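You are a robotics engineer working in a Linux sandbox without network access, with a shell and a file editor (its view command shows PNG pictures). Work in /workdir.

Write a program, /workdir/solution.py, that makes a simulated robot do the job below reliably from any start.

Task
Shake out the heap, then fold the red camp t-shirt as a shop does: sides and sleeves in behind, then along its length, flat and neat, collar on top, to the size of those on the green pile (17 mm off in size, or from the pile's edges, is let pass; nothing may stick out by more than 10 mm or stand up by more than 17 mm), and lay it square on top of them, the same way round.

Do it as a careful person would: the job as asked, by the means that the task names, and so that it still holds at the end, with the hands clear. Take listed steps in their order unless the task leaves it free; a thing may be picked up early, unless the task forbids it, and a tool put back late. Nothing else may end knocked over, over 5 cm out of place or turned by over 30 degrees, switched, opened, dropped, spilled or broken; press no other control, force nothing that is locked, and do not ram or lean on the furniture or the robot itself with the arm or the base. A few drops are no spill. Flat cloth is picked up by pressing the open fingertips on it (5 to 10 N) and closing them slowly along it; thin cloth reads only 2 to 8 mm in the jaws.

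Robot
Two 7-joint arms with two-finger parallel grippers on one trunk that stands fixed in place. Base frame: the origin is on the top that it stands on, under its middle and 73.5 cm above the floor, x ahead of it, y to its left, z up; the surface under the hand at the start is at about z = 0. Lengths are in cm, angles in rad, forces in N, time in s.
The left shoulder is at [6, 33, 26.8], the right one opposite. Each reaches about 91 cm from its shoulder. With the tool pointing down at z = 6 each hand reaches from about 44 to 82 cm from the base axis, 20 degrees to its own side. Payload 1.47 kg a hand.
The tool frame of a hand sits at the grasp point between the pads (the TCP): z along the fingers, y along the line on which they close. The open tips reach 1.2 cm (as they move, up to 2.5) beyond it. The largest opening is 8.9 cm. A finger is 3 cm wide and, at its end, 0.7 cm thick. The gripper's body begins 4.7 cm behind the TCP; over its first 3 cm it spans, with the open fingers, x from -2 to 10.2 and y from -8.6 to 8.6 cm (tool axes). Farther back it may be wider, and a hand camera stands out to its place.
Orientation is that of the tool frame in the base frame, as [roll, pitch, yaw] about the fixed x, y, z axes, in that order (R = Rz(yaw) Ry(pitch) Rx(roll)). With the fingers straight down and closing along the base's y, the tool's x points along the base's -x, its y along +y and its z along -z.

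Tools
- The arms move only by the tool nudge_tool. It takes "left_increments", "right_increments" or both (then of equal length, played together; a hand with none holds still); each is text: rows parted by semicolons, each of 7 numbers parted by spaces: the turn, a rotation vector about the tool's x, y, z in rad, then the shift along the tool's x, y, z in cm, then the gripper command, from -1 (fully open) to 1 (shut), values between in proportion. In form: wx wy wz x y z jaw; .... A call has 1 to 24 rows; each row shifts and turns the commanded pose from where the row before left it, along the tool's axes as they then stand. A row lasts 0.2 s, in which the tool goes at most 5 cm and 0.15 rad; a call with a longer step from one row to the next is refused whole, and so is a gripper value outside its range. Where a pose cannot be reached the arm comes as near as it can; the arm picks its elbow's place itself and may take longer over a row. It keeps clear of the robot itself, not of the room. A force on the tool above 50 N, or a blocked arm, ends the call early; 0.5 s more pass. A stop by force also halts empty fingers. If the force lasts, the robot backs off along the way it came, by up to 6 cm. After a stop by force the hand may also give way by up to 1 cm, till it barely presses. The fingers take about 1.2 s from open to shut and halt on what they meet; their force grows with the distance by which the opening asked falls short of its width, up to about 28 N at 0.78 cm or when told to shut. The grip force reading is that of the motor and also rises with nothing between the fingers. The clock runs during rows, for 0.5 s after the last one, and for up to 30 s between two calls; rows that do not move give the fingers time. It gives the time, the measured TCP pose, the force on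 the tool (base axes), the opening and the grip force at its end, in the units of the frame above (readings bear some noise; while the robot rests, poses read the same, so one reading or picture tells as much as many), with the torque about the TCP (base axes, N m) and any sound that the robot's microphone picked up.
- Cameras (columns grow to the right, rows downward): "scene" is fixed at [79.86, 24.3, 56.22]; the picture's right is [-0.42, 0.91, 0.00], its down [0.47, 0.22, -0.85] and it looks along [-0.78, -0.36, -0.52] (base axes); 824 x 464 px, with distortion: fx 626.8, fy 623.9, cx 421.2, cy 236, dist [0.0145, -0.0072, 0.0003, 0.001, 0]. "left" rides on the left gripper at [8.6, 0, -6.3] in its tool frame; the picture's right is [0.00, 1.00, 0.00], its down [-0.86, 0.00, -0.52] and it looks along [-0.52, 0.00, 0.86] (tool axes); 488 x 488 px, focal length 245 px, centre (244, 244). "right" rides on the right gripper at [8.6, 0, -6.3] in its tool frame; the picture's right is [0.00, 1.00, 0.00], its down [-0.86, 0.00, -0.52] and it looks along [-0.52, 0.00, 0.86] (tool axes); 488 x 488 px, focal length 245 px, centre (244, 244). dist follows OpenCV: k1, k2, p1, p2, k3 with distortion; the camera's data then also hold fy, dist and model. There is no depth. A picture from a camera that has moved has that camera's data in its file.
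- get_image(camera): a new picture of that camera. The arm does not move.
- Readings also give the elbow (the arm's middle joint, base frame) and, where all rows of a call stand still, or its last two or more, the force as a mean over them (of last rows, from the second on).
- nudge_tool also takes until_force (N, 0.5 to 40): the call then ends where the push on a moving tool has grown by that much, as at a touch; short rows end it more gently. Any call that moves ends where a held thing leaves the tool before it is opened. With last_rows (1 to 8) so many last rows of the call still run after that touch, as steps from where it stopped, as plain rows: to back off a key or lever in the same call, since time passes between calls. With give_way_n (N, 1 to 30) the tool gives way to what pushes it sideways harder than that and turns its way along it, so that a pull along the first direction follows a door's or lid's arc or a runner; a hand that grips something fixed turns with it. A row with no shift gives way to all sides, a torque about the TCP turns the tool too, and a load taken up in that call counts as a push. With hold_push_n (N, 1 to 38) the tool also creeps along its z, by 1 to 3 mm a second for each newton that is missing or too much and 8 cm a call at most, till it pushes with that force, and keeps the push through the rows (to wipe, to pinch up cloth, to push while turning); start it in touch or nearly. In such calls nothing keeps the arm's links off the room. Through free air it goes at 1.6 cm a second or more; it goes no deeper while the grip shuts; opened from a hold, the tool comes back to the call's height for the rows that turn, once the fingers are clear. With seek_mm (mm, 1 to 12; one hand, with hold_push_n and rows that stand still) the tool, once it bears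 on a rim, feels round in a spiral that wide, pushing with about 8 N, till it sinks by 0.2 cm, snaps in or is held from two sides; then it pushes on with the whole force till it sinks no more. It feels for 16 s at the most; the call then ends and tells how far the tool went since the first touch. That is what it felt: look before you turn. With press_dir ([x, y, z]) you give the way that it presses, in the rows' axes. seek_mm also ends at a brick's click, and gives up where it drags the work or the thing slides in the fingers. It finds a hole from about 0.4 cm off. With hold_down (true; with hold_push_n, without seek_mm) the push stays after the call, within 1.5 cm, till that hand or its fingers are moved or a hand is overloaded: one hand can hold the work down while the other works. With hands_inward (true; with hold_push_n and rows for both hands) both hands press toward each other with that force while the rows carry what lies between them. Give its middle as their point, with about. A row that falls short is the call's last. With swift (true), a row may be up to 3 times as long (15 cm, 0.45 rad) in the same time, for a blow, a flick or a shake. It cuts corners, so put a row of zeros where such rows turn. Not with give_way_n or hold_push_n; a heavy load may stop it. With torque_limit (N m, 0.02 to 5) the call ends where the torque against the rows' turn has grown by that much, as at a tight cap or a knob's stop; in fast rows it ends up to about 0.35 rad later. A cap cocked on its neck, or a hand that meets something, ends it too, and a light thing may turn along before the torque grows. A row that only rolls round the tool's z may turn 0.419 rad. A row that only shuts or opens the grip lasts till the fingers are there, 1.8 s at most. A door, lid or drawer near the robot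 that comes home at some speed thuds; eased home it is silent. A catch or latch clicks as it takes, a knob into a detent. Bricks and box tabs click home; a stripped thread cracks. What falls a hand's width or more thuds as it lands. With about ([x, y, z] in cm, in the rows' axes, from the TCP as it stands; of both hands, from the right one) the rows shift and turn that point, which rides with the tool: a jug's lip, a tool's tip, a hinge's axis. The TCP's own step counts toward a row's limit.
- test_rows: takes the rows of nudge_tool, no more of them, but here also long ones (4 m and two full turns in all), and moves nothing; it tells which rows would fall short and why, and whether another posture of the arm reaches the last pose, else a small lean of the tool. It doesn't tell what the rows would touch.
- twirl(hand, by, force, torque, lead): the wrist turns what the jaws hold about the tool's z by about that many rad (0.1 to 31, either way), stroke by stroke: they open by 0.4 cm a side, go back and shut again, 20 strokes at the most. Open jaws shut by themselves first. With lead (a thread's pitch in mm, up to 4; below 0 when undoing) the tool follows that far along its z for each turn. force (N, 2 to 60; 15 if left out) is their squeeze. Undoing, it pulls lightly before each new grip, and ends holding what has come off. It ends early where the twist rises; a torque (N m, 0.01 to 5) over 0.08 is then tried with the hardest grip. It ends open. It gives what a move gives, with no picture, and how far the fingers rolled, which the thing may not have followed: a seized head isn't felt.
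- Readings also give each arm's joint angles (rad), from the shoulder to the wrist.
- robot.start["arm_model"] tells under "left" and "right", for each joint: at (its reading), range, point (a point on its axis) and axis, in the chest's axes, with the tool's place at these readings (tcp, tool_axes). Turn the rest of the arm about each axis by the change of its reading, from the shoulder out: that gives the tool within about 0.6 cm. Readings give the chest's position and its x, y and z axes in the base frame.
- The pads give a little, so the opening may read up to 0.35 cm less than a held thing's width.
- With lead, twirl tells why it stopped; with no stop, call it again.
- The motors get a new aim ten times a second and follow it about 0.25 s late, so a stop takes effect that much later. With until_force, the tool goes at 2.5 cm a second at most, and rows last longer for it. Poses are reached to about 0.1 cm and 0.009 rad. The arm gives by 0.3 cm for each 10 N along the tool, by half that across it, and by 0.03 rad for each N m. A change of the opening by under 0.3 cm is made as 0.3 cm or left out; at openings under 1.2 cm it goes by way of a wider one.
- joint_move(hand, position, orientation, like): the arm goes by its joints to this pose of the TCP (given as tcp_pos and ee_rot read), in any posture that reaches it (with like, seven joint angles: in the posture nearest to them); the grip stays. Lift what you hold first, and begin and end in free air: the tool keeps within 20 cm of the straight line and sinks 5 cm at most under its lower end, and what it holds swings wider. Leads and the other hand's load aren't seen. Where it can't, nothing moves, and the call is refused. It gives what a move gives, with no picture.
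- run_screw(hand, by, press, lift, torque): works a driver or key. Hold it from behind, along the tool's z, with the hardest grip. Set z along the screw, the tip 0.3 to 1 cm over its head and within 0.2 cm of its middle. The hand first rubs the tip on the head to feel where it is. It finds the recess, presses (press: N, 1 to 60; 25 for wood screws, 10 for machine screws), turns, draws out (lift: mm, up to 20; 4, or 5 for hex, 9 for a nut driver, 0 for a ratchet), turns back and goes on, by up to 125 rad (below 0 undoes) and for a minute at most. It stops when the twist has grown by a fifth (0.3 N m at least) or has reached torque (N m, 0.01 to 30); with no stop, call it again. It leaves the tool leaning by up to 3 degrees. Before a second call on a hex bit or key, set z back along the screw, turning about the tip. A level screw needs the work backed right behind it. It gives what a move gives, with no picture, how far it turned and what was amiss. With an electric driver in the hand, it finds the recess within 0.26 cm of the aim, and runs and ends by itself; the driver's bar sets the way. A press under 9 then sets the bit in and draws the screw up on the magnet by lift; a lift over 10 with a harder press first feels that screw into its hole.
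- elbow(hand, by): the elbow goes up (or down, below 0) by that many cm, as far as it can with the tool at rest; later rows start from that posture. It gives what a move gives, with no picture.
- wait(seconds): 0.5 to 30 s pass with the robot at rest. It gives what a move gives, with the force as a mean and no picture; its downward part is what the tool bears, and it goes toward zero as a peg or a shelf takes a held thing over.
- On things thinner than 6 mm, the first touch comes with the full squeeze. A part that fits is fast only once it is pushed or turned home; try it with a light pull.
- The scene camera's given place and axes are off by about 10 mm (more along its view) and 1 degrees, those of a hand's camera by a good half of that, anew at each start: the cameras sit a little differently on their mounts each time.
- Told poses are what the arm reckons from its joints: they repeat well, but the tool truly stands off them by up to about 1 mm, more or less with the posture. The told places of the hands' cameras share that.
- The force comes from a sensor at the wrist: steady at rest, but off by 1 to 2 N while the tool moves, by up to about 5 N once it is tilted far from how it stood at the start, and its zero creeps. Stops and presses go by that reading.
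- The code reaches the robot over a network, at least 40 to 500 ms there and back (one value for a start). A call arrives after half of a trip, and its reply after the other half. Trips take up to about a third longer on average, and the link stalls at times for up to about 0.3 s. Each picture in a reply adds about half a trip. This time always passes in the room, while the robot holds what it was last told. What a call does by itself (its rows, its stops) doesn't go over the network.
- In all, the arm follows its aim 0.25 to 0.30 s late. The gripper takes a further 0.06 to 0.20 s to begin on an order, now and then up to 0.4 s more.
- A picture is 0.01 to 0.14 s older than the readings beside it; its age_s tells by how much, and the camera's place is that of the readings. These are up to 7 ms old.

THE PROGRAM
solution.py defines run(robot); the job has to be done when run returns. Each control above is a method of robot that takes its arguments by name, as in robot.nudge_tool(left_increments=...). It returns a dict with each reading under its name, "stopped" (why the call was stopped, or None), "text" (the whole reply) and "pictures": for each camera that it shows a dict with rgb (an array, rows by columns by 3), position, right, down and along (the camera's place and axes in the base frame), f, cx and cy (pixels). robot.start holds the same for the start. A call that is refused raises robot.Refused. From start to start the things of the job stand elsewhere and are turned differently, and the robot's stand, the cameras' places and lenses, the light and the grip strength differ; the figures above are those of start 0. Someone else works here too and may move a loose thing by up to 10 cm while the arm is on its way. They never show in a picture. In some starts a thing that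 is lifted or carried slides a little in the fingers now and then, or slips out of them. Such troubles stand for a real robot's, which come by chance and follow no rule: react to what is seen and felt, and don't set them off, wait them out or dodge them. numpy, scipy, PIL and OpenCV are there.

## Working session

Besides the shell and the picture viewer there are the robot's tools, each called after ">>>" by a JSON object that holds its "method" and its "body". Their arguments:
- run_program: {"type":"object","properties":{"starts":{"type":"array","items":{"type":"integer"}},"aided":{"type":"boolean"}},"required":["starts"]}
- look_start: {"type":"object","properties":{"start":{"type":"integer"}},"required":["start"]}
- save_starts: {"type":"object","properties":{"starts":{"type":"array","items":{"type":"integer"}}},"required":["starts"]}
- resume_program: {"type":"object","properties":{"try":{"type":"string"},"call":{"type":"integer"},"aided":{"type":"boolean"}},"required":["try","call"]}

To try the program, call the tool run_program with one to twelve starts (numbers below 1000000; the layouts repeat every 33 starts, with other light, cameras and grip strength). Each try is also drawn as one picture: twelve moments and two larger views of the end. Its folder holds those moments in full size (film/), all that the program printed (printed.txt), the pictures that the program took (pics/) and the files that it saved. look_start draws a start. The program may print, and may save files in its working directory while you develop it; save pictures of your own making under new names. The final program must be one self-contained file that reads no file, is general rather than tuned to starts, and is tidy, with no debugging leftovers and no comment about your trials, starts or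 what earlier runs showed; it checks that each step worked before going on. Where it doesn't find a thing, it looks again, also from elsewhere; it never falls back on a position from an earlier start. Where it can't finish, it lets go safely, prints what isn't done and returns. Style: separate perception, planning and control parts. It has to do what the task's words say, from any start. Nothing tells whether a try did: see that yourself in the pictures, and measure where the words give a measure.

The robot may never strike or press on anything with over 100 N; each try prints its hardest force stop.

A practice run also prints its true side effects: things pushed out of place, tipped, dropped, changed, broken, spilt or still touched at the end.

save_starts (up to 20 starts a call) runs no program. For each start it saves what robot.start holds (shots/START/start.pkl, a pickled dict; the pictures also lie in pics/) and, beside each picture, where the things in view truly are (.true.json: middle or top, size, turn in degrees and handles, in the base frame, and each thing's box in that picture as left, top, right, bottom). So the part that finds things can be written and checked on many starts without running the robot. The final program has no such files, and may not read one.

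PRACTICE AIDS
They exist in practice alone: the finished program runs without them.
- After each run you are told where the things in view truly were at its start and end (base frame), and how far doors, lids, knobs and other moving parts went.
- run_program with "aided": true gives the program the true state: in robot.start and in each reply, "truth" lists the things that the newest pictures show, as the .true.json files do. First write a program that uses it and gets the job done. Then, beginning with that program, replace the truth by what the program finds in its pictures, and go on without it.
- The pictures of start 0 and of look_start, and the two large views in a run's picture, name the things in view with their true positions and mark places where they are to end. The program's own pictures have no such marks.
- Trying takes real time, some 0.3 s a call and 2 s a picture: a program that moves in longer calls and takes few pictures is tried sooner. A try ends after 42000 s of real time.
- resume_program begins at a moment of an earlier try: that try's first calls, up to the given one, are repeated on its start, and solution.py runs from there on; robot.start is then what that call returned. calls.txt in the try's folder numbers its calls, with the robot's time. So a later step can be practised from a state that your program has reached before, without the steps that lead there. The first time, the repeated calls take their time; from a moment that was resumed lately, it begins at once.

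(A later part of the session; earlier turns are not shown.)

View /workdir/dev/m.png

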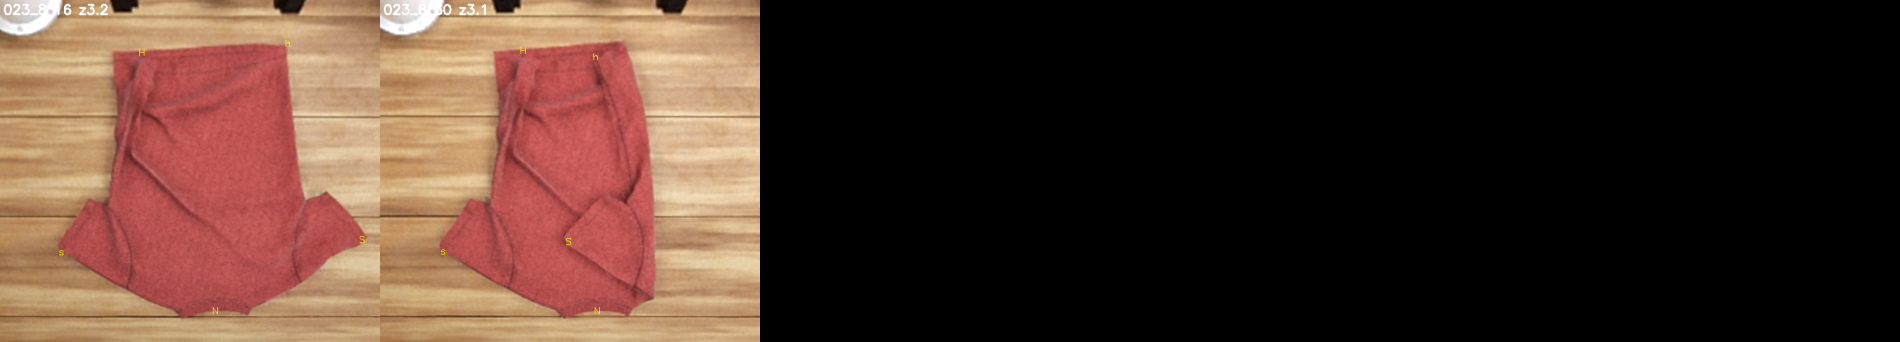

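```bash
cd /workdir; ls; ls src dev runs; cat mk.sh; wc -l src/* dev/*.py; cat src/a_head.py src/b_maps.py
```

```text
__pycache__
dev
mk.sh
pics
runs
shots
solution.py
src
start0
dev:
base.py
e1.py
e2.py
e3.py
e4.py
e5.py
f1.py
f2.py
fit.py
fl.py
g1.py
gl.py
h0.py
h1.py
lib.py
m.png
m2.png
mont.py
perc.py
r1.py
s1.py
sh.py
show.py
spy.py
survey.pkl
sv.py
t1.py
t2.py
tab.py
tf.py
tp.py
tq.py
vis.py

runs:
002_start1
004_start1
005_start1
006_start1
006_start17
006_start19
006_start6
007_start1
007_start10
007_start11
007_start16
007_start17
007_start19
007_start22
007_start23
007_start29
007_start6
007_start8
007_start9
008_start1
008_start11
008_start17
008_start19
008_start23
008_start6
008_start8
008_start9
009_start8
010_start8
011_start0
011_start12
011_start14
011_start15
011_start18
011_start2
011_start20
011_start25
011_start3
011_start30
011_start31
011_start4
012_start29
013_start8
014_start6
015_start8
016_start8
017_start8
018_start8
019_start8
020_start8
021_start8
022_start8
023_start8

src:
a_head.py
b_maps.py
c_things.py
d0_pose.py
e_control.py
#!/bin/bash
cd /workdir; cat src/a_head.py src/b_maps.py src/c_things.py src/d0_pose.py src/e_control.py dev/spy.py "$@" > solution.py && python3 -m py_compile solution.py && date
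   45 src/a_head.py
  207 src/b_maps.py
   65 src/c_things.py
   66 src/d0_pose.py
   84 src/e_control.py
   60 dev/base.py
   15 dev/e1.py
   36 dev/e2.py
   22 dev/e3.py
   23 dev/e4.py
   78 dev/e5.py
   68 dev/f1.py
   20 dev/f2.py
   41 dev/fit.py
   43 dev/fl.py
   33 dev/g1.py
   67 dev/gl.py
   26 dev/h0.py
   40 dev/h1.py
  106 dev/lib.py
   14 dev/mont.py
   36 dev/perc.py
   17 dev/r1.py
    5 dev/s1.py
   19 dev/sh.py
   22 dev/show.py
   32 dev/spy.py
   23 dev/sv.py
   13 dev/t1.py
   15 dev/t2.py
   11 dev/tab.py
   13 dev/tf.py
   18 dev/tp.py
   16 dev/tq.py
   26 dev/vis.py
 1425 total
"""Shake out the red t-shirt, fold it as a shop does and lay it on the green pile.

Lengths are in cm and angles in rad, in the robot's base frame. The file has four parts:
perception (pictures to maps and poses), planning (where to grip and which way to go),
control (hand motions) and the job, which ties them together and checks every step.
"""
import math
from dataclasses import dataclass, replace

import cv2
import numpy as np
from scipy import ndimage
from scipy.optimize import least_squares, minimize
from scipy.spatial.transform import Rotation

LEFT, RIGHT = HANDS = ("left", "right")
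SIDE = {LEFT: 1, RIGHT: -1}
SHOULDER = {LEFT: np.array([6.0, 33.0]), RIGHT: np.array([6.0, -33.0])}
rad = math.radians


def unit(v):
    return np.asarray(v, float) / (np.linalg.norm(v) + 1e-9)


def perp(v):
    return np.array([-v[1], v[0]])


def heading(v):
    return math.atan2(v[1], v[0])


def direction(angle):
    return np.array([math.cos(angle), math.sin(angle)])


def near_angle(angle, reference, period):
    return angle + period * round((reference - angle) / period)


def other(hand):
    return LEFT if hand == RIGHT else RIGHT


# ---------------------------------------------------------------- perception: maps

CELL = 0.2
ORIGIN = np.array([-6.0, -76.0])
MAP_SHAPE = (450, 760)
GRID = ORIGIN + CELL * np.moveaxis(np.indices(MAP_SHAPE), 0, -1)
CLEAR_ROWS = 282  # below this row a hand camera sees its own fingers
RED, GREEN, PALE = 0.5, -0.18, 0.33  # limits of View.tint and View.pallor


def to_cell(xy):
    """Column and row of a place on the map."""
    return ((np.asarray(xy) - ORIGIN) / CELL)[..., ::-1]


def to_place(cell):
    return np.asarray(cell, float)[..., ::-1] * CELL + ORIGIN


def sample(image, xy, outside=0.0):
    cell = to_cell(xy)
    return ndimage.map_coordinates(image, [cell[..., 1], cell[..., 0]], output=float, order=1, cval=outside)


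def blur(image, cm):
    return cv2.GaussianBlur(image.astype(np.float32), (0, 0), cm / CELL)


def disc(cm):
    size = 2 * round(cm / CELL) + 1
    return cv2.getStructuringElement(cv2.MORPH_ELLIPSE, (size, size))


def grow(mask, cm):
    return cv2.dilate(mask.astype(np.uint8), disc(cm)) > 0


def shrink(mask, cm):
    return cv2.erode(mask.astype(np.uint8), disc(cm)) > 0


def largest_patch(mask):
    count, labels, stats, _ = cv2.connectedComponentsWithStats(mask.astype(np.uint8))
    return labels == 1 + np.argmax(stats[1:, cv2.CC_STAT_AREA]) if count > 1 else mask


def hull(mask):
    filled = np.zeros(mask.shape, np.uint8)
    if mask.any():
        cv2.fillConvexPoly(filled, cv2.convexHull(cv2.findNonZero(mask.astype(np.uint8))), 1)
    return filled > 0


def area(mask):
    return float(np.count_nonzero(mask)) * CELL ** 2


def outline(mask):
    contours, _ = cv2.findContours(mask.astype(np.uint8), cv2.RETR_EXTERNAL, cv2.CHAIN_APPROX_NONE)
    return to_place(max(contours, key=len)[:, 0])


class View:
    """A hand camera's picture; mount is the camera's turn and shift from its told place."""

    def __init__(self, hand, picture, mount):
        self.hand, self.picture, self.rgb = hand, picture, np.asarray(picture["rgb"])
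        told = np.array([picture["right"], picture["down"], picture["along"]], float).T
        self.axes = told @ Rotation.from_rotvec(mount[:3]).as_matrix()
        self.eye = np.array(picture["position"], float) + told @ mount[3:]
        self.centre = np.array([picture["cx"], picture["cy"]]) - 0.5
        self.focal = picture["f"]

    def pixel(self, xy, z):
        local = (xy - self.eye[:2]) @ self.axes[:2] + (z - self.eye[2]) * self.axes[2]
        return self.centre + self.focal * local[..., :2] / np.maximum(local[..., 2:], 1e-3)

    def place(self, pixel, z):
        ray = (pixel - self.centre) / self.focal @ self.axes[:, :2].T + self.axes[:, 2]
        return self.eye[:2] + ray[..., :2] * (z - self.eye[2]) / ray[..., 2:]

    def from_above(self, image, z):
        """The image as a map of the plane at height z, and where that plane is in sight."""
        pixel = self.pixel(GRID, z).astype(np.float32)
        seen = (pixel > 1).all(-1) & (pixel < [image.shape[1] - 2, CLEAR_ROWS]).all(-1)
        pixel = np.clip(pixel, -5, 5000)
        return cv2.remap(image, pixel, None, cv2.INTER_LINEAR, borderMode=cv2.BORDER_REPLICATE), seen

    def log_colour(self):
        return np.log(cv2.GaussianBlur(self.rgb.astype(np.float32), (0, 0), 0.6) + 6)

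    def tint(self):
        """Positive on red and negative on green; wood, greys and shadows lie near zero."""
        colour = self.log_colour()
        tint = colour[..., 0] + colour[..., 2] - 2 * colour[..., 1]
        return tint - np.median(tint[:CLEAR_ROWS])

    def pallor(self):
        """Positive on white print, near or below zero on wood and on red cloth."""
        colour = self.log_colour()
        pallor = colour[..., 2] - colour[..., 0]
        return pallor - np.median(pallor[:CLEAR_ROWS])

    def grain(self):
        """The fine texture of the table's plane with even contrast, and where it is seen."""
        grey, seen = self.from_above(self.log_colour()[..., :2].mean(-1), 0.0)
        tint, _ = self.from_above(self.tint(), 0.0)
        fine = blur(grey, 0.2) - blur(grey, 1.0)
        cloth = grow(shrink((tint > RED) | (tint < GREEN), 1.0), 2.0)
        return fine / np.sqrt(blur(fine ** 2, 2.0) + 2e-5), seen & ~cloth


def grain_matches(first, second, reach):
    """Places at which two grain maps show the same wood: both places and a weight matrix."""
    (a, seen_a), (b, seen_b) = first, second
    half, search = 20, round(reach / CELL)
    room = half + search
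    usable = ndimage.minimum_filter(seen_a & seen_b, 2 * half + 1)
    usable[:room] = usable[-room:] = usable[:, :room] = usable[:, -room:] = False
    for row, col in np.argwhere(usable[::half, ::half]) * half:
        score = cv2.matchTemplate(b[row - room:row + room + 1, col - room:col + room + 1],
                                  a[row - half:row + half + 1, col - half:col + half + 1], cv2.TM_CCOEFF_NORMED)
        i, j = np.unravel_index(np.argmax(score), score.shape)
        if score[i, j] < 0.7 or not (0 < i < 2 * search and 0 < j < 2 * search):
            continue
        s = score[i - 1:i + 2, j - 1:j + 2]
        mixed = (s[0, 2] + s[2, 0] - s[0, 0] - s[2, 2]) / 4
        sharpness = np.array([[2 * s[1, 1] - s[0, 1] - s[2, 1], mixed], [mixed, 2 * s[1, 1] - s[1, 0] - s[1, 2]]])
        values, vectors = np.linalg.eigh(sharpness)
        if values[0] > 1e-3:
            peak = np.linalg.solve(sharpness, [(s[2, 1] - s[0, 1]) / 2, (s[1, 2] - s[1, 0]) / 2])
            place = GRID[row, col]
            yield place, place + CELL * (np.array([i, j]) - search + np.clip(peak, -1, 1)), \
                vectors * np.sqrt(np.minimum(values / 0.1, 1)) @ vectors.T


def calibrate(pictures):
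    """The mounts of both hand cameras that make the table's grain agree in all (hand, picture)."""
    spread = np.tile([0.012] * 3 + [0.6] * 3, 2)
    guess = np.zeros(12)

    def mounts_of(x):
        return dict(zip(HANDS, (x * spread).reshape(2, 6)))

    def views_of(x):
        return [View(hand, picture, mounts_of(x)[hand]) for hand, picture in pictures]

    for reach in (3.0, 1.0):
        views = views_of(guess)
        grains = [view.grain() for view in views]
        links = []
        for i in range(len(views)):
            for j in range(i):
                found = list(grain_matches(grains[i], grains[j], reach))
                if found:
                    a, b, weight = (np.array(column) for column in zip(*found))
                    links.append((i, j, views[i].pixel(a, 0.0), views[j].pixel(b, 0.0), weight))

        def misfit(x):
            now = views_of(x)
            gaps = [np.einsum("nij,nj->ni", weight, now[i].place(a, 0.0) - now[j].place(b, 0.0)).ravel()
                    for i, j, a, b, weight in links]
            return np.concatenate(gaps + [0.1 * x])

        for tolerance in (0.1 * reach, 0.04):
            guess = least_squares(misfit, guess, loss="cauchy", f_scale=tolerance).x
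    return mounts_of(guess)


def find_table(views):
    """Mask of the table top: the rectangle within which views from different places agree."""
    grains = [view.grain() for view in views]
    total, count = np.zeros(MAP_SHAPE), np.zeros(MAP_SHAPE)
    for i, (a, seen_a) in enumerate(grains):
        for b, seen_b in grains[:i]:
            both = seen_a & seen_b
            total += both * blur(a * b, 1.0) / np.sqrt(blur(a * a, 1.0) * blur(b * b, 1.0) + 1e-3)
            count += both
    agreement = total / np.maximum(count, 1)
    vote = np.where(count > 0, np.clip(agreement - 0.42, -0.3, 0.3), -0.01)
    for view in views:
        tint, seen = view.from_above(view.tint(), 3.0)
        for cloth in (tint > RED, tint < GREEN):
            vote[grow(largest_patch(shrink(cloth & seen, 1.0)), 4.0) & (vote < 0)] = 0.0
    mean = sum(grain * seen for grain, seen in grains) / np.maximum(sum(seen for _, seen in grains), 1)
    slope_x, slope_y = np.gradient(mean)
    turn = np.angle((((slope_x + 1j * slope_y) ** 2)[agreement > 0.6]).sum()) / 2
    axes = np.array([direction(turn), perp(direction(turn))])
    steps = np.arange(-100, 100, 0.5)
    votes = sample(vote, np.stack(np.meshgrid(steps, steps, indexing="ij"), -1) @ axes)
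    spans = [slice(0, len(steps)), slice(0, len(steps))]
    spans[1] = best_span(np.maximum(votes, -0.02).sum(0))
    for _ in range(3):
        spans[0] = best_span(votes[:, spans[1]].sum(1))
        spans[1] = best_span(votes[spans[0]].sum(0))
    along = GRID @ axes.T
    low, high = np.array([[steps[s.start], steps[s.stop - 1]] for s in spans]).T
    return ((along > low + 0.7) & (along < high - 0.7)).all(-1)


def best_span(values):
    """The slice of values with the greatest sum."""
    sums = np.concatenate([[0], np.cumsum(values)])
    stop = int(np.argmax(sums - np.minimum.accumulate(sums)))
    return slice(int(np.argmin(sums[:stop + 1])), max(stop, 1))
```

```bash
cd /workdir; cat src/c_things.py src/d0_pose.py src/e_control.py
```

```text
# ---------------------------------------------------------------- perception: pile and shirt

PILE_TOP = 5.0


@dataclass
class Box:
    """A rectangle on the map; up is the way from the fold or hem to the collar."""
    centre: np.ndarray
    up: np.ndarray
    width: float
    length: float

    def at(self, across, along):
        return self.centre + across * perp(self.up) + along * self.up

    def local(self, xy):
        return (xy - self.centre) @ np.array([perp(self.up), self.up]).T

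    def mask(self, margin=0.0):
        return (np.abs(self.local(GRID)) < np.array([self.width, self.length]) / 2 + margin).all(-1)


def fit_box(mask, up, play):
    """The tightest box round a mask whose up is within play of the given one."""
    points = GRID[mask][::3]

    def box_for(turn, trim):
        axes = np.array([perp(direction(turn)), direction(turn)])
        low, high = np.percentile(points @ axes.T, [trim, 100 - trim], axis=0)
        return Box((low + high) / 2 @ axes, axes[1], *(high - low) * 100 / (100 - 2 * trim))

    turns = heading(up) + np.arange(-play, play + 1e-6, rad(0.5))
    boxes = [box_for(turn, 2.0) for turn in turns]
    return box_for(turns[np.argmin(ndimage.gaussian_filter1d([b.width * b.length for b in boxes], 3))], 0.4)


def cloth_mask(view, z, colour, within):
    """The largest patch of red or green cloth with its print, the print alone, and what is seen."""
    tint, seen = view.from_above(view.tint(), z)
    pallor, _ = view.from_above(view.pallor(), z)
    dyed = (tint > RED if colour == "red" else tint < GREEN) & seen & within
    dyed = largest_patch(grow(shrink(dyed, 0.4), 1.0)) & dyed
    pale = (pallor > PALE) & seen & ~dyed
    whole = ndimage.binary_fill_holes(dyed | (grow(pale, 0.4) & hull(dyed)))
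    whole = largest_patch(shrink(grow(whole, 0.4), 0.4))
    return whole, pale & shrink(whole, 0.6), seen


def find_pile(view, table):
    """The box of the pile's top shirt, or None. The print lies toward the fold, away from the collar."""
    whole, printed, seen = cloth_mask(view, PILE_TOP - 0.6, "green", grow(table, 3.0))
    if not 280 < area(whole) < 520 or area(printed) < 25 or (grow(whole, 0.6) & ~seen).any():
        return None
    return fit_box(whole, GRID[whole].mean(0) - GRID[printed].mean(0), rad(30))


# The shirt's outline when it lies flat: across from its middle, and along from the hem.
HALF_WIDTH, LENGTH = 15.6, 42.0
HALF_OUTLINE = np.array([[HALF_WIDTH, 0.0], [HALF_WIDTH, 26.0], [19.2, 24.4], [24.8, 32.0], [13.4, 38.1],
                         [5.3, 41.1], [4.5, LENGTH], [1.8, 41.1]])
OUTLINE = np.vstack([HALF_OUTLINE, HALF_OUTLINE[::-1] * [-1, 1]])
HEM_CORNER, SLEEVE_TIP = HALF_OUTLINE[0], HALF_OUTLINE[3]


# ---------------------------------------------------------------- planning: hand poses


def leaning(lean):
    return Rotation.from_rotvec([lean[1], -lean[0], 0]).as_matrix()


@dataclass
class Pose:
    """A hand's fingertips, its turn about the vertical, the way its fingers lean, and its opening."""
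    tip: np.ndarray
    yaw: float
    lean: np.ndarray
    gap: float

    def axes(self):
        return leaning(self.lean) @ Rotation.from_rotvec([0, 0, self.yaw]).as_matrix() @ np.diag([-1.0, 1.0, -1.0])

    def tcp(self):
        return self.tip - FINGER * self.axes()[:, 2]

    def blend(self, to, share):
        return Pose(*(a + (b - a) * share for a, b in zip(vars(self).values(), vars(to).values())))

    def rows_to(self, to, step, turn):
        swing = abs(to.yaw - self.yaw) + np.linalg.norm(to.lean - self.lean)
        way = np.linalg.norm(to.tip - self.tip) + FINGER * np.linalg.norm(to.lean - self.lean)
        return math.ceil(max(way / step, swing / turn) - 1e-6)

    def shifted(self, xy=(0.0, 0.0), z=0.0, **changes):
        return replace(self, tip=self.tip + [*xy, z], **changes)


def easy_yaw(hand, xy):
    """The yaw in the middle of the wrist's range; the camera then faces away from the shoulder."""
    return heading(np.asarray(xy[:2]) - SHOULDER[hand]) + SIDE[hand] * math.pi


def reach_lean(hand, tip, wanted=(0.0, 0.0)):
    """The lean nearest to the wanted one that keeps the wrist within the arm's reach."""
    away = np.asarray(tip[:2]) - SHOULDER[hand]
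    out, radius = unit(away), np.linalg.norm(away)
    for extra in sorted(range(-70, 76), key=abs):
        lean = np.asarray(wanted) + out * rad(extra)
        tilt, bend = np.linalg.norm(lean), lean @ out
        wrist = radius * out - unit(lean) * 27.2 * math.sin(tilt) - out * 7.6 * math.cos(bend)
        height = tip[2] + 27.2 * math.cos(tilt) - 7.6 * math.sin(bend) - 26.8
        if wrist @ out > 6.0 and 12.5 < math.hypot(np.linalg.norm(wrist), height) < 62.5:
            return lean
    return out * rad(60 if radius > 40 else -30)


def pose_at(hand, xy, z, yaw, gap, lean=(0.0, 0.0)):
    tip = np.array([xy[0], xy[1], z], float)
    return Pose(tip, yaw, reach_lean(hand, tip, lean), gap)


def view_pose(eye, yaw, gap=4.0):
    """The pose in which a hand's camera is at eye and looks down with the fingers out of the way."""
    pose = Pose(np.zeros(3), yaw, -direction(yaw) * rad(13.5), gap)
    return replace(pose, tip=np.asarray(eye, float) - pose.axes() @ [8.6, 0.0, -6.3 - FINGER])


SURVEY = [((30, 30, 56), 100), ((42, 20, 58), 180), ((29, 34, 60), 180), ((41, 22, 46), 260)]


# ---------------------------------------------------------------- control

FINGER = 2.5  # the nearly shut fingertips reach this far beyond the TCP
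WIDEST = 8.9


class Setback(Exception):
    """A step did not go as planned."""


class Arms:
    """Moves the hands through poses and notices slips, stops and poses that were not reached."""

    def __init__(self, robot):
        self.robot, self.reply, self.aim = robot, robot.start, {}
        for hand in HANDS:
            self.aim[hand] = replace(self.pose(hand), gap=self.gap(hand) if self.gap(hand) > 1.5 else 0.0)

    def gap(self, hand):
        return self.reply[hand + "_finger_gap"]

    def pose(self, hand):
        """The measured pose, with the opening that was last asked for."""
        axes = Rotation.from_euler("xyz", self.reply[hand + "_ee_rot"]).as_matrix()
        tip = np.array(self.reply[hand + "_tcp_pos"], float) + FINGER * axes[:, 2]
        lean = unit(axes[:2, 2]) * math.acos(min(1.0, -axes[2, 2]))
        yaw = heading(-(leaning(lean).T @ axes)[:2, 0])
        last = self.aim.get(hand)
        return Pose(tip, near_angle(yaw, last.yaw if last else easy_yaw(hand, tip), 2 * math.pi), lean,
                    last.gap if last else 0.0)

    def poses(self, hands):
        return {hand: self.pose(hand) for hand in hands}

    def track(self, legs, step, turn):
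        """Each hand's poses, row by row. A leg maps hands to poses and may name its least "rows"."""
        track = {hand: [self.pose(hand)] for hand in HANDS if any(hand in leg for leg in legs)}
        for leg in legs:
            spans = {hand: (poses[-1], leg.get(hand, poses[-1])) for hand, poses in track.items()}
            rows = max([leg.get("rows", 1)] + [a.rows_to(b, step, turn) for a, b in spans.values()])
            for hand, (a, b) in spans.items():
                track[hand] += [a.blend(b, (i + 1) / rows) for i in range(rows)]
        return track

    @staticmethod
    def increments(track, first, last):
        def row(a, b):
            axes = a.axes()
            numbers = [*Rotation.from_matrix(axes.T @ b.axes()).as_rotvec(), *(axes.T @ (b.tcp() - a.tcp())),
                       np.clip(1 - 2 * b.gap / WIDEST, -1, 1)]
            return " ".join(f"{number:.5f}" for number in numbers)

        return {hand + "_increments": ";".join(map(row, poses[first:last], poses[first + 1:last + 1]))
                for hand, poses in track.items()}

    def can_reach(self, legs):
        track = self.track([{hand: leg[hand] for hand in HANDS if hand in leg} for leg in legs], 200.0, 2.0)
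        reply = self.robot.test_rows(**self.increments(track, 0, 24))
        return not any("fall short" in key for key in reply)

    def move(self, legs, step=4.6, turn=0.14, slack=1.5, **options):
        """Runs the legs; returns False where until_force ended them."""
        track = self.track(legs, step, turn)
        count = len(next(iter(track.values()))) - 1
        share = math.ceil(count / math.ceil(count / 24))
        for first in range(0, count, share):
            last = min(first + share, count)
            self.reply = self.robot.nudge_tool(**self.increments(track, first, last), **options)
            for hand in track:
                self.aim[hand] = track[hand][last]
                self.aim[hand] = self.pose(hand)
            if self.reply["stopped"]:
                if "until_force" in options and "left the tool" not in self.reply["stopped"]:
                    return False
                raise Setback(self.reply["stopped"])
            for hand in track:
                if np.linalg.norm(self.aim[hand].tip - track[hand][last].tip) > slack:
                    raise Setback(f"the {hand} hand did not reach its place")
        return True

    def picture(self, hand):
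        return self.robot.get_image(camera=hand)["pictures"][hand]
```

```bash
cd /workdir; cat dev/gl.py dev/fit.py dev/spy.py
```

```text
def easy_grip_yaw(h,xy,n): return near_angle(heading(n)+math.pi/2,easy_yaw(h,xy),math.pi)
def side_yaw(h,xy,n,camera):
    "closing along n, camera toward the given way"
    y=heading(n)+math.pi/2
    if -direction(y)@camera<0: y+=math.pi
    return near_angle(y,easy_yaw(h,xy),2*math.pi)
class Rig:
    def __init__(s,robot):
        s.robot=robot; s.A=Arms(robot); s.mounts={h:np.zeros(6) for h in HANDS}; s.table=np.ones(MAP_SHAPE,bool)
    def survey(s):
        pics=[]; s.rise(HANDS,25)
        for (x,y,z),yaw in SURVEY:
            s.A.move([{h:view_pose((x,SIDE[h]*y,z),SIDE[h]*rad(yaw)) for h in HANDS}],slack=9)
            pics+=[(h,s.A.picture(h)) for h in HANDS]
        s.mounts=calibrate(pics); s.table=find_table([View(h,p,s.mounts[h]) for h,p in pics]); s.robot.notes["mounts"]=s.mounts
        s.robot.log("mounts",{h:m.round(4).tolist() for h,m in s.mounts.items()})
    def rise(s,hands,z):
        now=s.A.poses(hands)
        if any(p.tip[2]<z-1 for p in now.values()):
            s.A.move([{h:pose_at(h,p.tip,max(z,p.tip[2]),p.yaw,p.gap) for h,p in now.items()}],slack=9)
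    def parked(s,h):
        xy=[30,SIDE[h]*40]; m=easy_yaw(h,xy)
        return pose_at(h,xy,30,float(np.clip(s.A.aim[h].yaw,m-1.8,m+1.8)),4)
    def look(s,xy,z=58,h=RIGHT):
        s.rise(HANDS,12)
        s.A.move([{h:view_pose((*xy,z),SIDE[h]*math.pi),other(h):s.parked(other(h))}],slack=9)
        return View(h,s.A.picture(h),s.mounts[h])
    def shirt(s,xy,z=58,h=RIGHT,plane=0.5):
        return cloth_mask(s.look(xy,z,h),plane,"red",grow(s.table,6))[0]
    def pinch(s,grips,inset=1.8,gap=3.2,push=6,floor=0.,hover=0.6,lean=None):
        "grips: hand -> (edge point, inward, yaw)"
        A=s.A
        at=lambda z:{h:pose_at(h,e+n*(inset-gap/2),floor+z,y,gap,lean[h] if lean else (0,0)) for h,(e,n,y) in grips.items()}
        idle={other(h):s.parked(other(h)) for h in grips if other(h) not in grips}
        A.move([{**at(13),**idle},at(hover+3.5),{**at(hover),"rows":3}])
        now=A.poses(grips)
        A.move([{**now,"rows":3},{**{h:p.shifted(grips[h][1]*(gap/2-0.15),gap=0.) for h,p in now.items()},"rows":6},{"rows":1}],hold_push_n=push,slack=6)
    def release(s,ways,sweep=3.5):
        A=s.A; now=A.poses(ways)
        A.move([{**{h:p.shifted(-ways[h]*0.6,gap=2.) for h,p in now.items()},"rows":3},{h:p.shifted(ways[h]*sweep,gap=2.) for h,p in now.items()},
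                {h:p.shifted(ways[h]*(sweep+1),3,gap=2.) for h,p in now.items()}],step=1.6,slack=9)
        s.rise(ways,13)
    def turn_over(s,hands,c,n,zend,short,k=0.7,tilt=35,steps=10,sweep=2.5,spin=None):
        A=s.A; now=A.poses(hands); legs=[]
        for f in np.arange(1,steps+1)/steps:
            a=math.pi*f; leg={}
            for h,p in now.items():
                d=(c-p.tip[:2])@n
                leg[h]=pose_at(h,p.tip[:2]+n*(2*d-short)*(1-math.cos(a))/2,p.tip[2]+(zend-p.tip[2])*f+k*d*math.sin(a),p.yaw+(spin[h]*f if spin else 0),0,-n*rad(tilt)*f)
            legs.append(leg)
        A.move(legs,step=3.5)
        s.release({h:n for h in hands},sweep)
def measure_flat(mask,up):
    "frame at the hem's middle"
    pts=GRID[mask]
    for _ in range(3):
        u=perp(up); a,b=pts@u,pts@up; lo,hi=np.percentile(b,[0.7,99.95])
        low=(b>lo+3)&(b<lo+9); top=b>hi-2.2
        ua=np.percentile(a[low],[1,99]).mean(); ub=np.percentile(a[top],[3,97]).mean()
        up=unit(up*(hi-lo-7)+u*(ub-ua))
    u=perp(up); a,b=pts@u,pts@up; hi=b.max(); uc=np.percentile(a[b>hi-2.2],[3,97]).mean()
    return Box(u*uc+up*hi,up,0,0)
def edge_at(mask,p,out,band=1.2):
    "the outermost place of the mask on the line through p"
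    q=GRID[mask]-p; q=q[np.abs(q@perp(out))<band]
    return p+out*(np.percentile(q@out,99)+0.2)
def extreme(mask,d): q=GRID[mask]; return q[np.argmax(q@d)]
def dense(polygon, step=1.0):
    ends = zip(polygon, np.roll(polygon, -1, axis=0))
    return np.vstack([np.linspace(a, b, max(1, round(np.linalg.norm(b - a) / step)), endpoint=False) for a, b in ends])


def clearance(mask):
    """Distance to the mask's outline: positive inside, negative outside."""
    inside = cv2.distanceTransform(mask.astype(np.uint8), cv2.DIST_L2, 5)
    outside = cv2.distanceTransform((~mask).astype(np.uint8), cv2.DIST_L2, 5)
    return CELL * np.where(mask, inside - 0.5, 0.5 - outside)


@dataclass
class Spread:
    """The spread shirt: where its hem's middle lies, and the steps for 1 cm across and along it."""
    hem: np.ndarray
    axes: np.ndarray

    def at(self, across, along):
        return self.hem + np.array([across, along]) @ self.axes

    def place(self, points):
        return self.hem + points @ self.axes


def fit_spread(mask, up, points):
    """Lays the given points of the shirt's outline on the mask's outline."""
    depth = clearance(mask)

    def spread_of(x):
        along = direction(x[2])
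        axes = np.array([(1 + x[3]) * perp(along) + x[5] * along, (1 + x[4]) * along])
        return Spread(x[:2] - 21.0 * axes[1], axes)

    def misfit(x):
        return np.concatenate([sample(depth, spread_of(x).place(points), -20.0), 12 * x[3:]])

    guess = np.array([*GRID[mask].mean(0), heading(up), 0, 0, 0])
    for tolerance in (2.0, 0.7, 0.3):
        guess = least_squares(misfit, guess, loss="cauchy", f_scale=tolerance, x_scale=[1, 1, .05, .05, .05, .05], diff_step=None).x
    return spread_of(guess), misfit(guess)[:-3]
import pickle as _pk, time as _tm, sys as _sys
class Spy:
    "development wrapper: logs calls and truth to files"
    def __init__(s,robot):
        s.r=robot; s.start=robot.start; s.Refused=robot.Refused; s.n=0; s.t0=_tm.time(); s.f=open("log.txt","w"); s.rec=[]; s.truth=None; s.pile=None; s.notes={}
        s.take(robot.start); s.rec.append(dict(n=0,kind="start",truth=robot.start.get("truth"),notes=s.notes))
    def take(s,rep):
        for t in rep.get("truth") or []:
            if "red" in t["name"]: s.truth=t
            if "green" in t["name"] and t["centre"][2]>3: s.pile=t
    def log(s,*a): print(*a,file=s.f,flush=True)
    def tag(s):
        f=_sys._getframe(2); names=[]
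        while f and f.f_code.co_name!="run":
            if f.f_code.co_name not in("move","picture","<listcomp>","<dictcomp>","<genexpr>"): names.append(f.f_code.co_name)
            f=f.f_back
        return "/".join(names[:2][::-1])
    def __getattr__(s,name):
        fn=getattr(s.r,name)
        def call(**kw):
            rep=fn(**kw); s.n+=1; s.take(rep); tag=s.tag()
            if name=="get_image":
                s.log(f"[{s.n}] look {kw['camera']} {tag}",s.truth and [s.truth[k] for k in("own_corners","neck","lies_open","top_z")])
                s.rec.append(dict(n=s.n,kind="look",tag=tag,cam=kw["camera"],truth=rep.get("truth")))
                _pk.dump(s.rec,open("rec.pkl","wb"))
            elif name=="test_rows":
                s.log(f"[{s.n}] test {tag}",*[k[0]+" "+v[v.find("("):][:110] for k,v in rep.items() if "fall short" in k])
            elif "t" in rep:
                s.log(f"[{s.n}] {tag} t={rep['t']} real={_tm.time()-s.t0:.0f}",*[f"| {h[0]} {[round(x,1) for x in rep[h+'_tcp_pos']]} F{rep[h+'_wrist_force']} g{rep[h+'_finger_gap']} e{rep[h+'_elbow'][2]:.0f}".replace(", ",",") for h in ("left","right")],
                      "STOP "+str(rep["stopped"])[:150] if rep["stopped"] else "",*[l[:220] for l in rep["text"].split("\n") if "short" in l or "sound" in l or "slid" in l])
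            return rep
        return call
```

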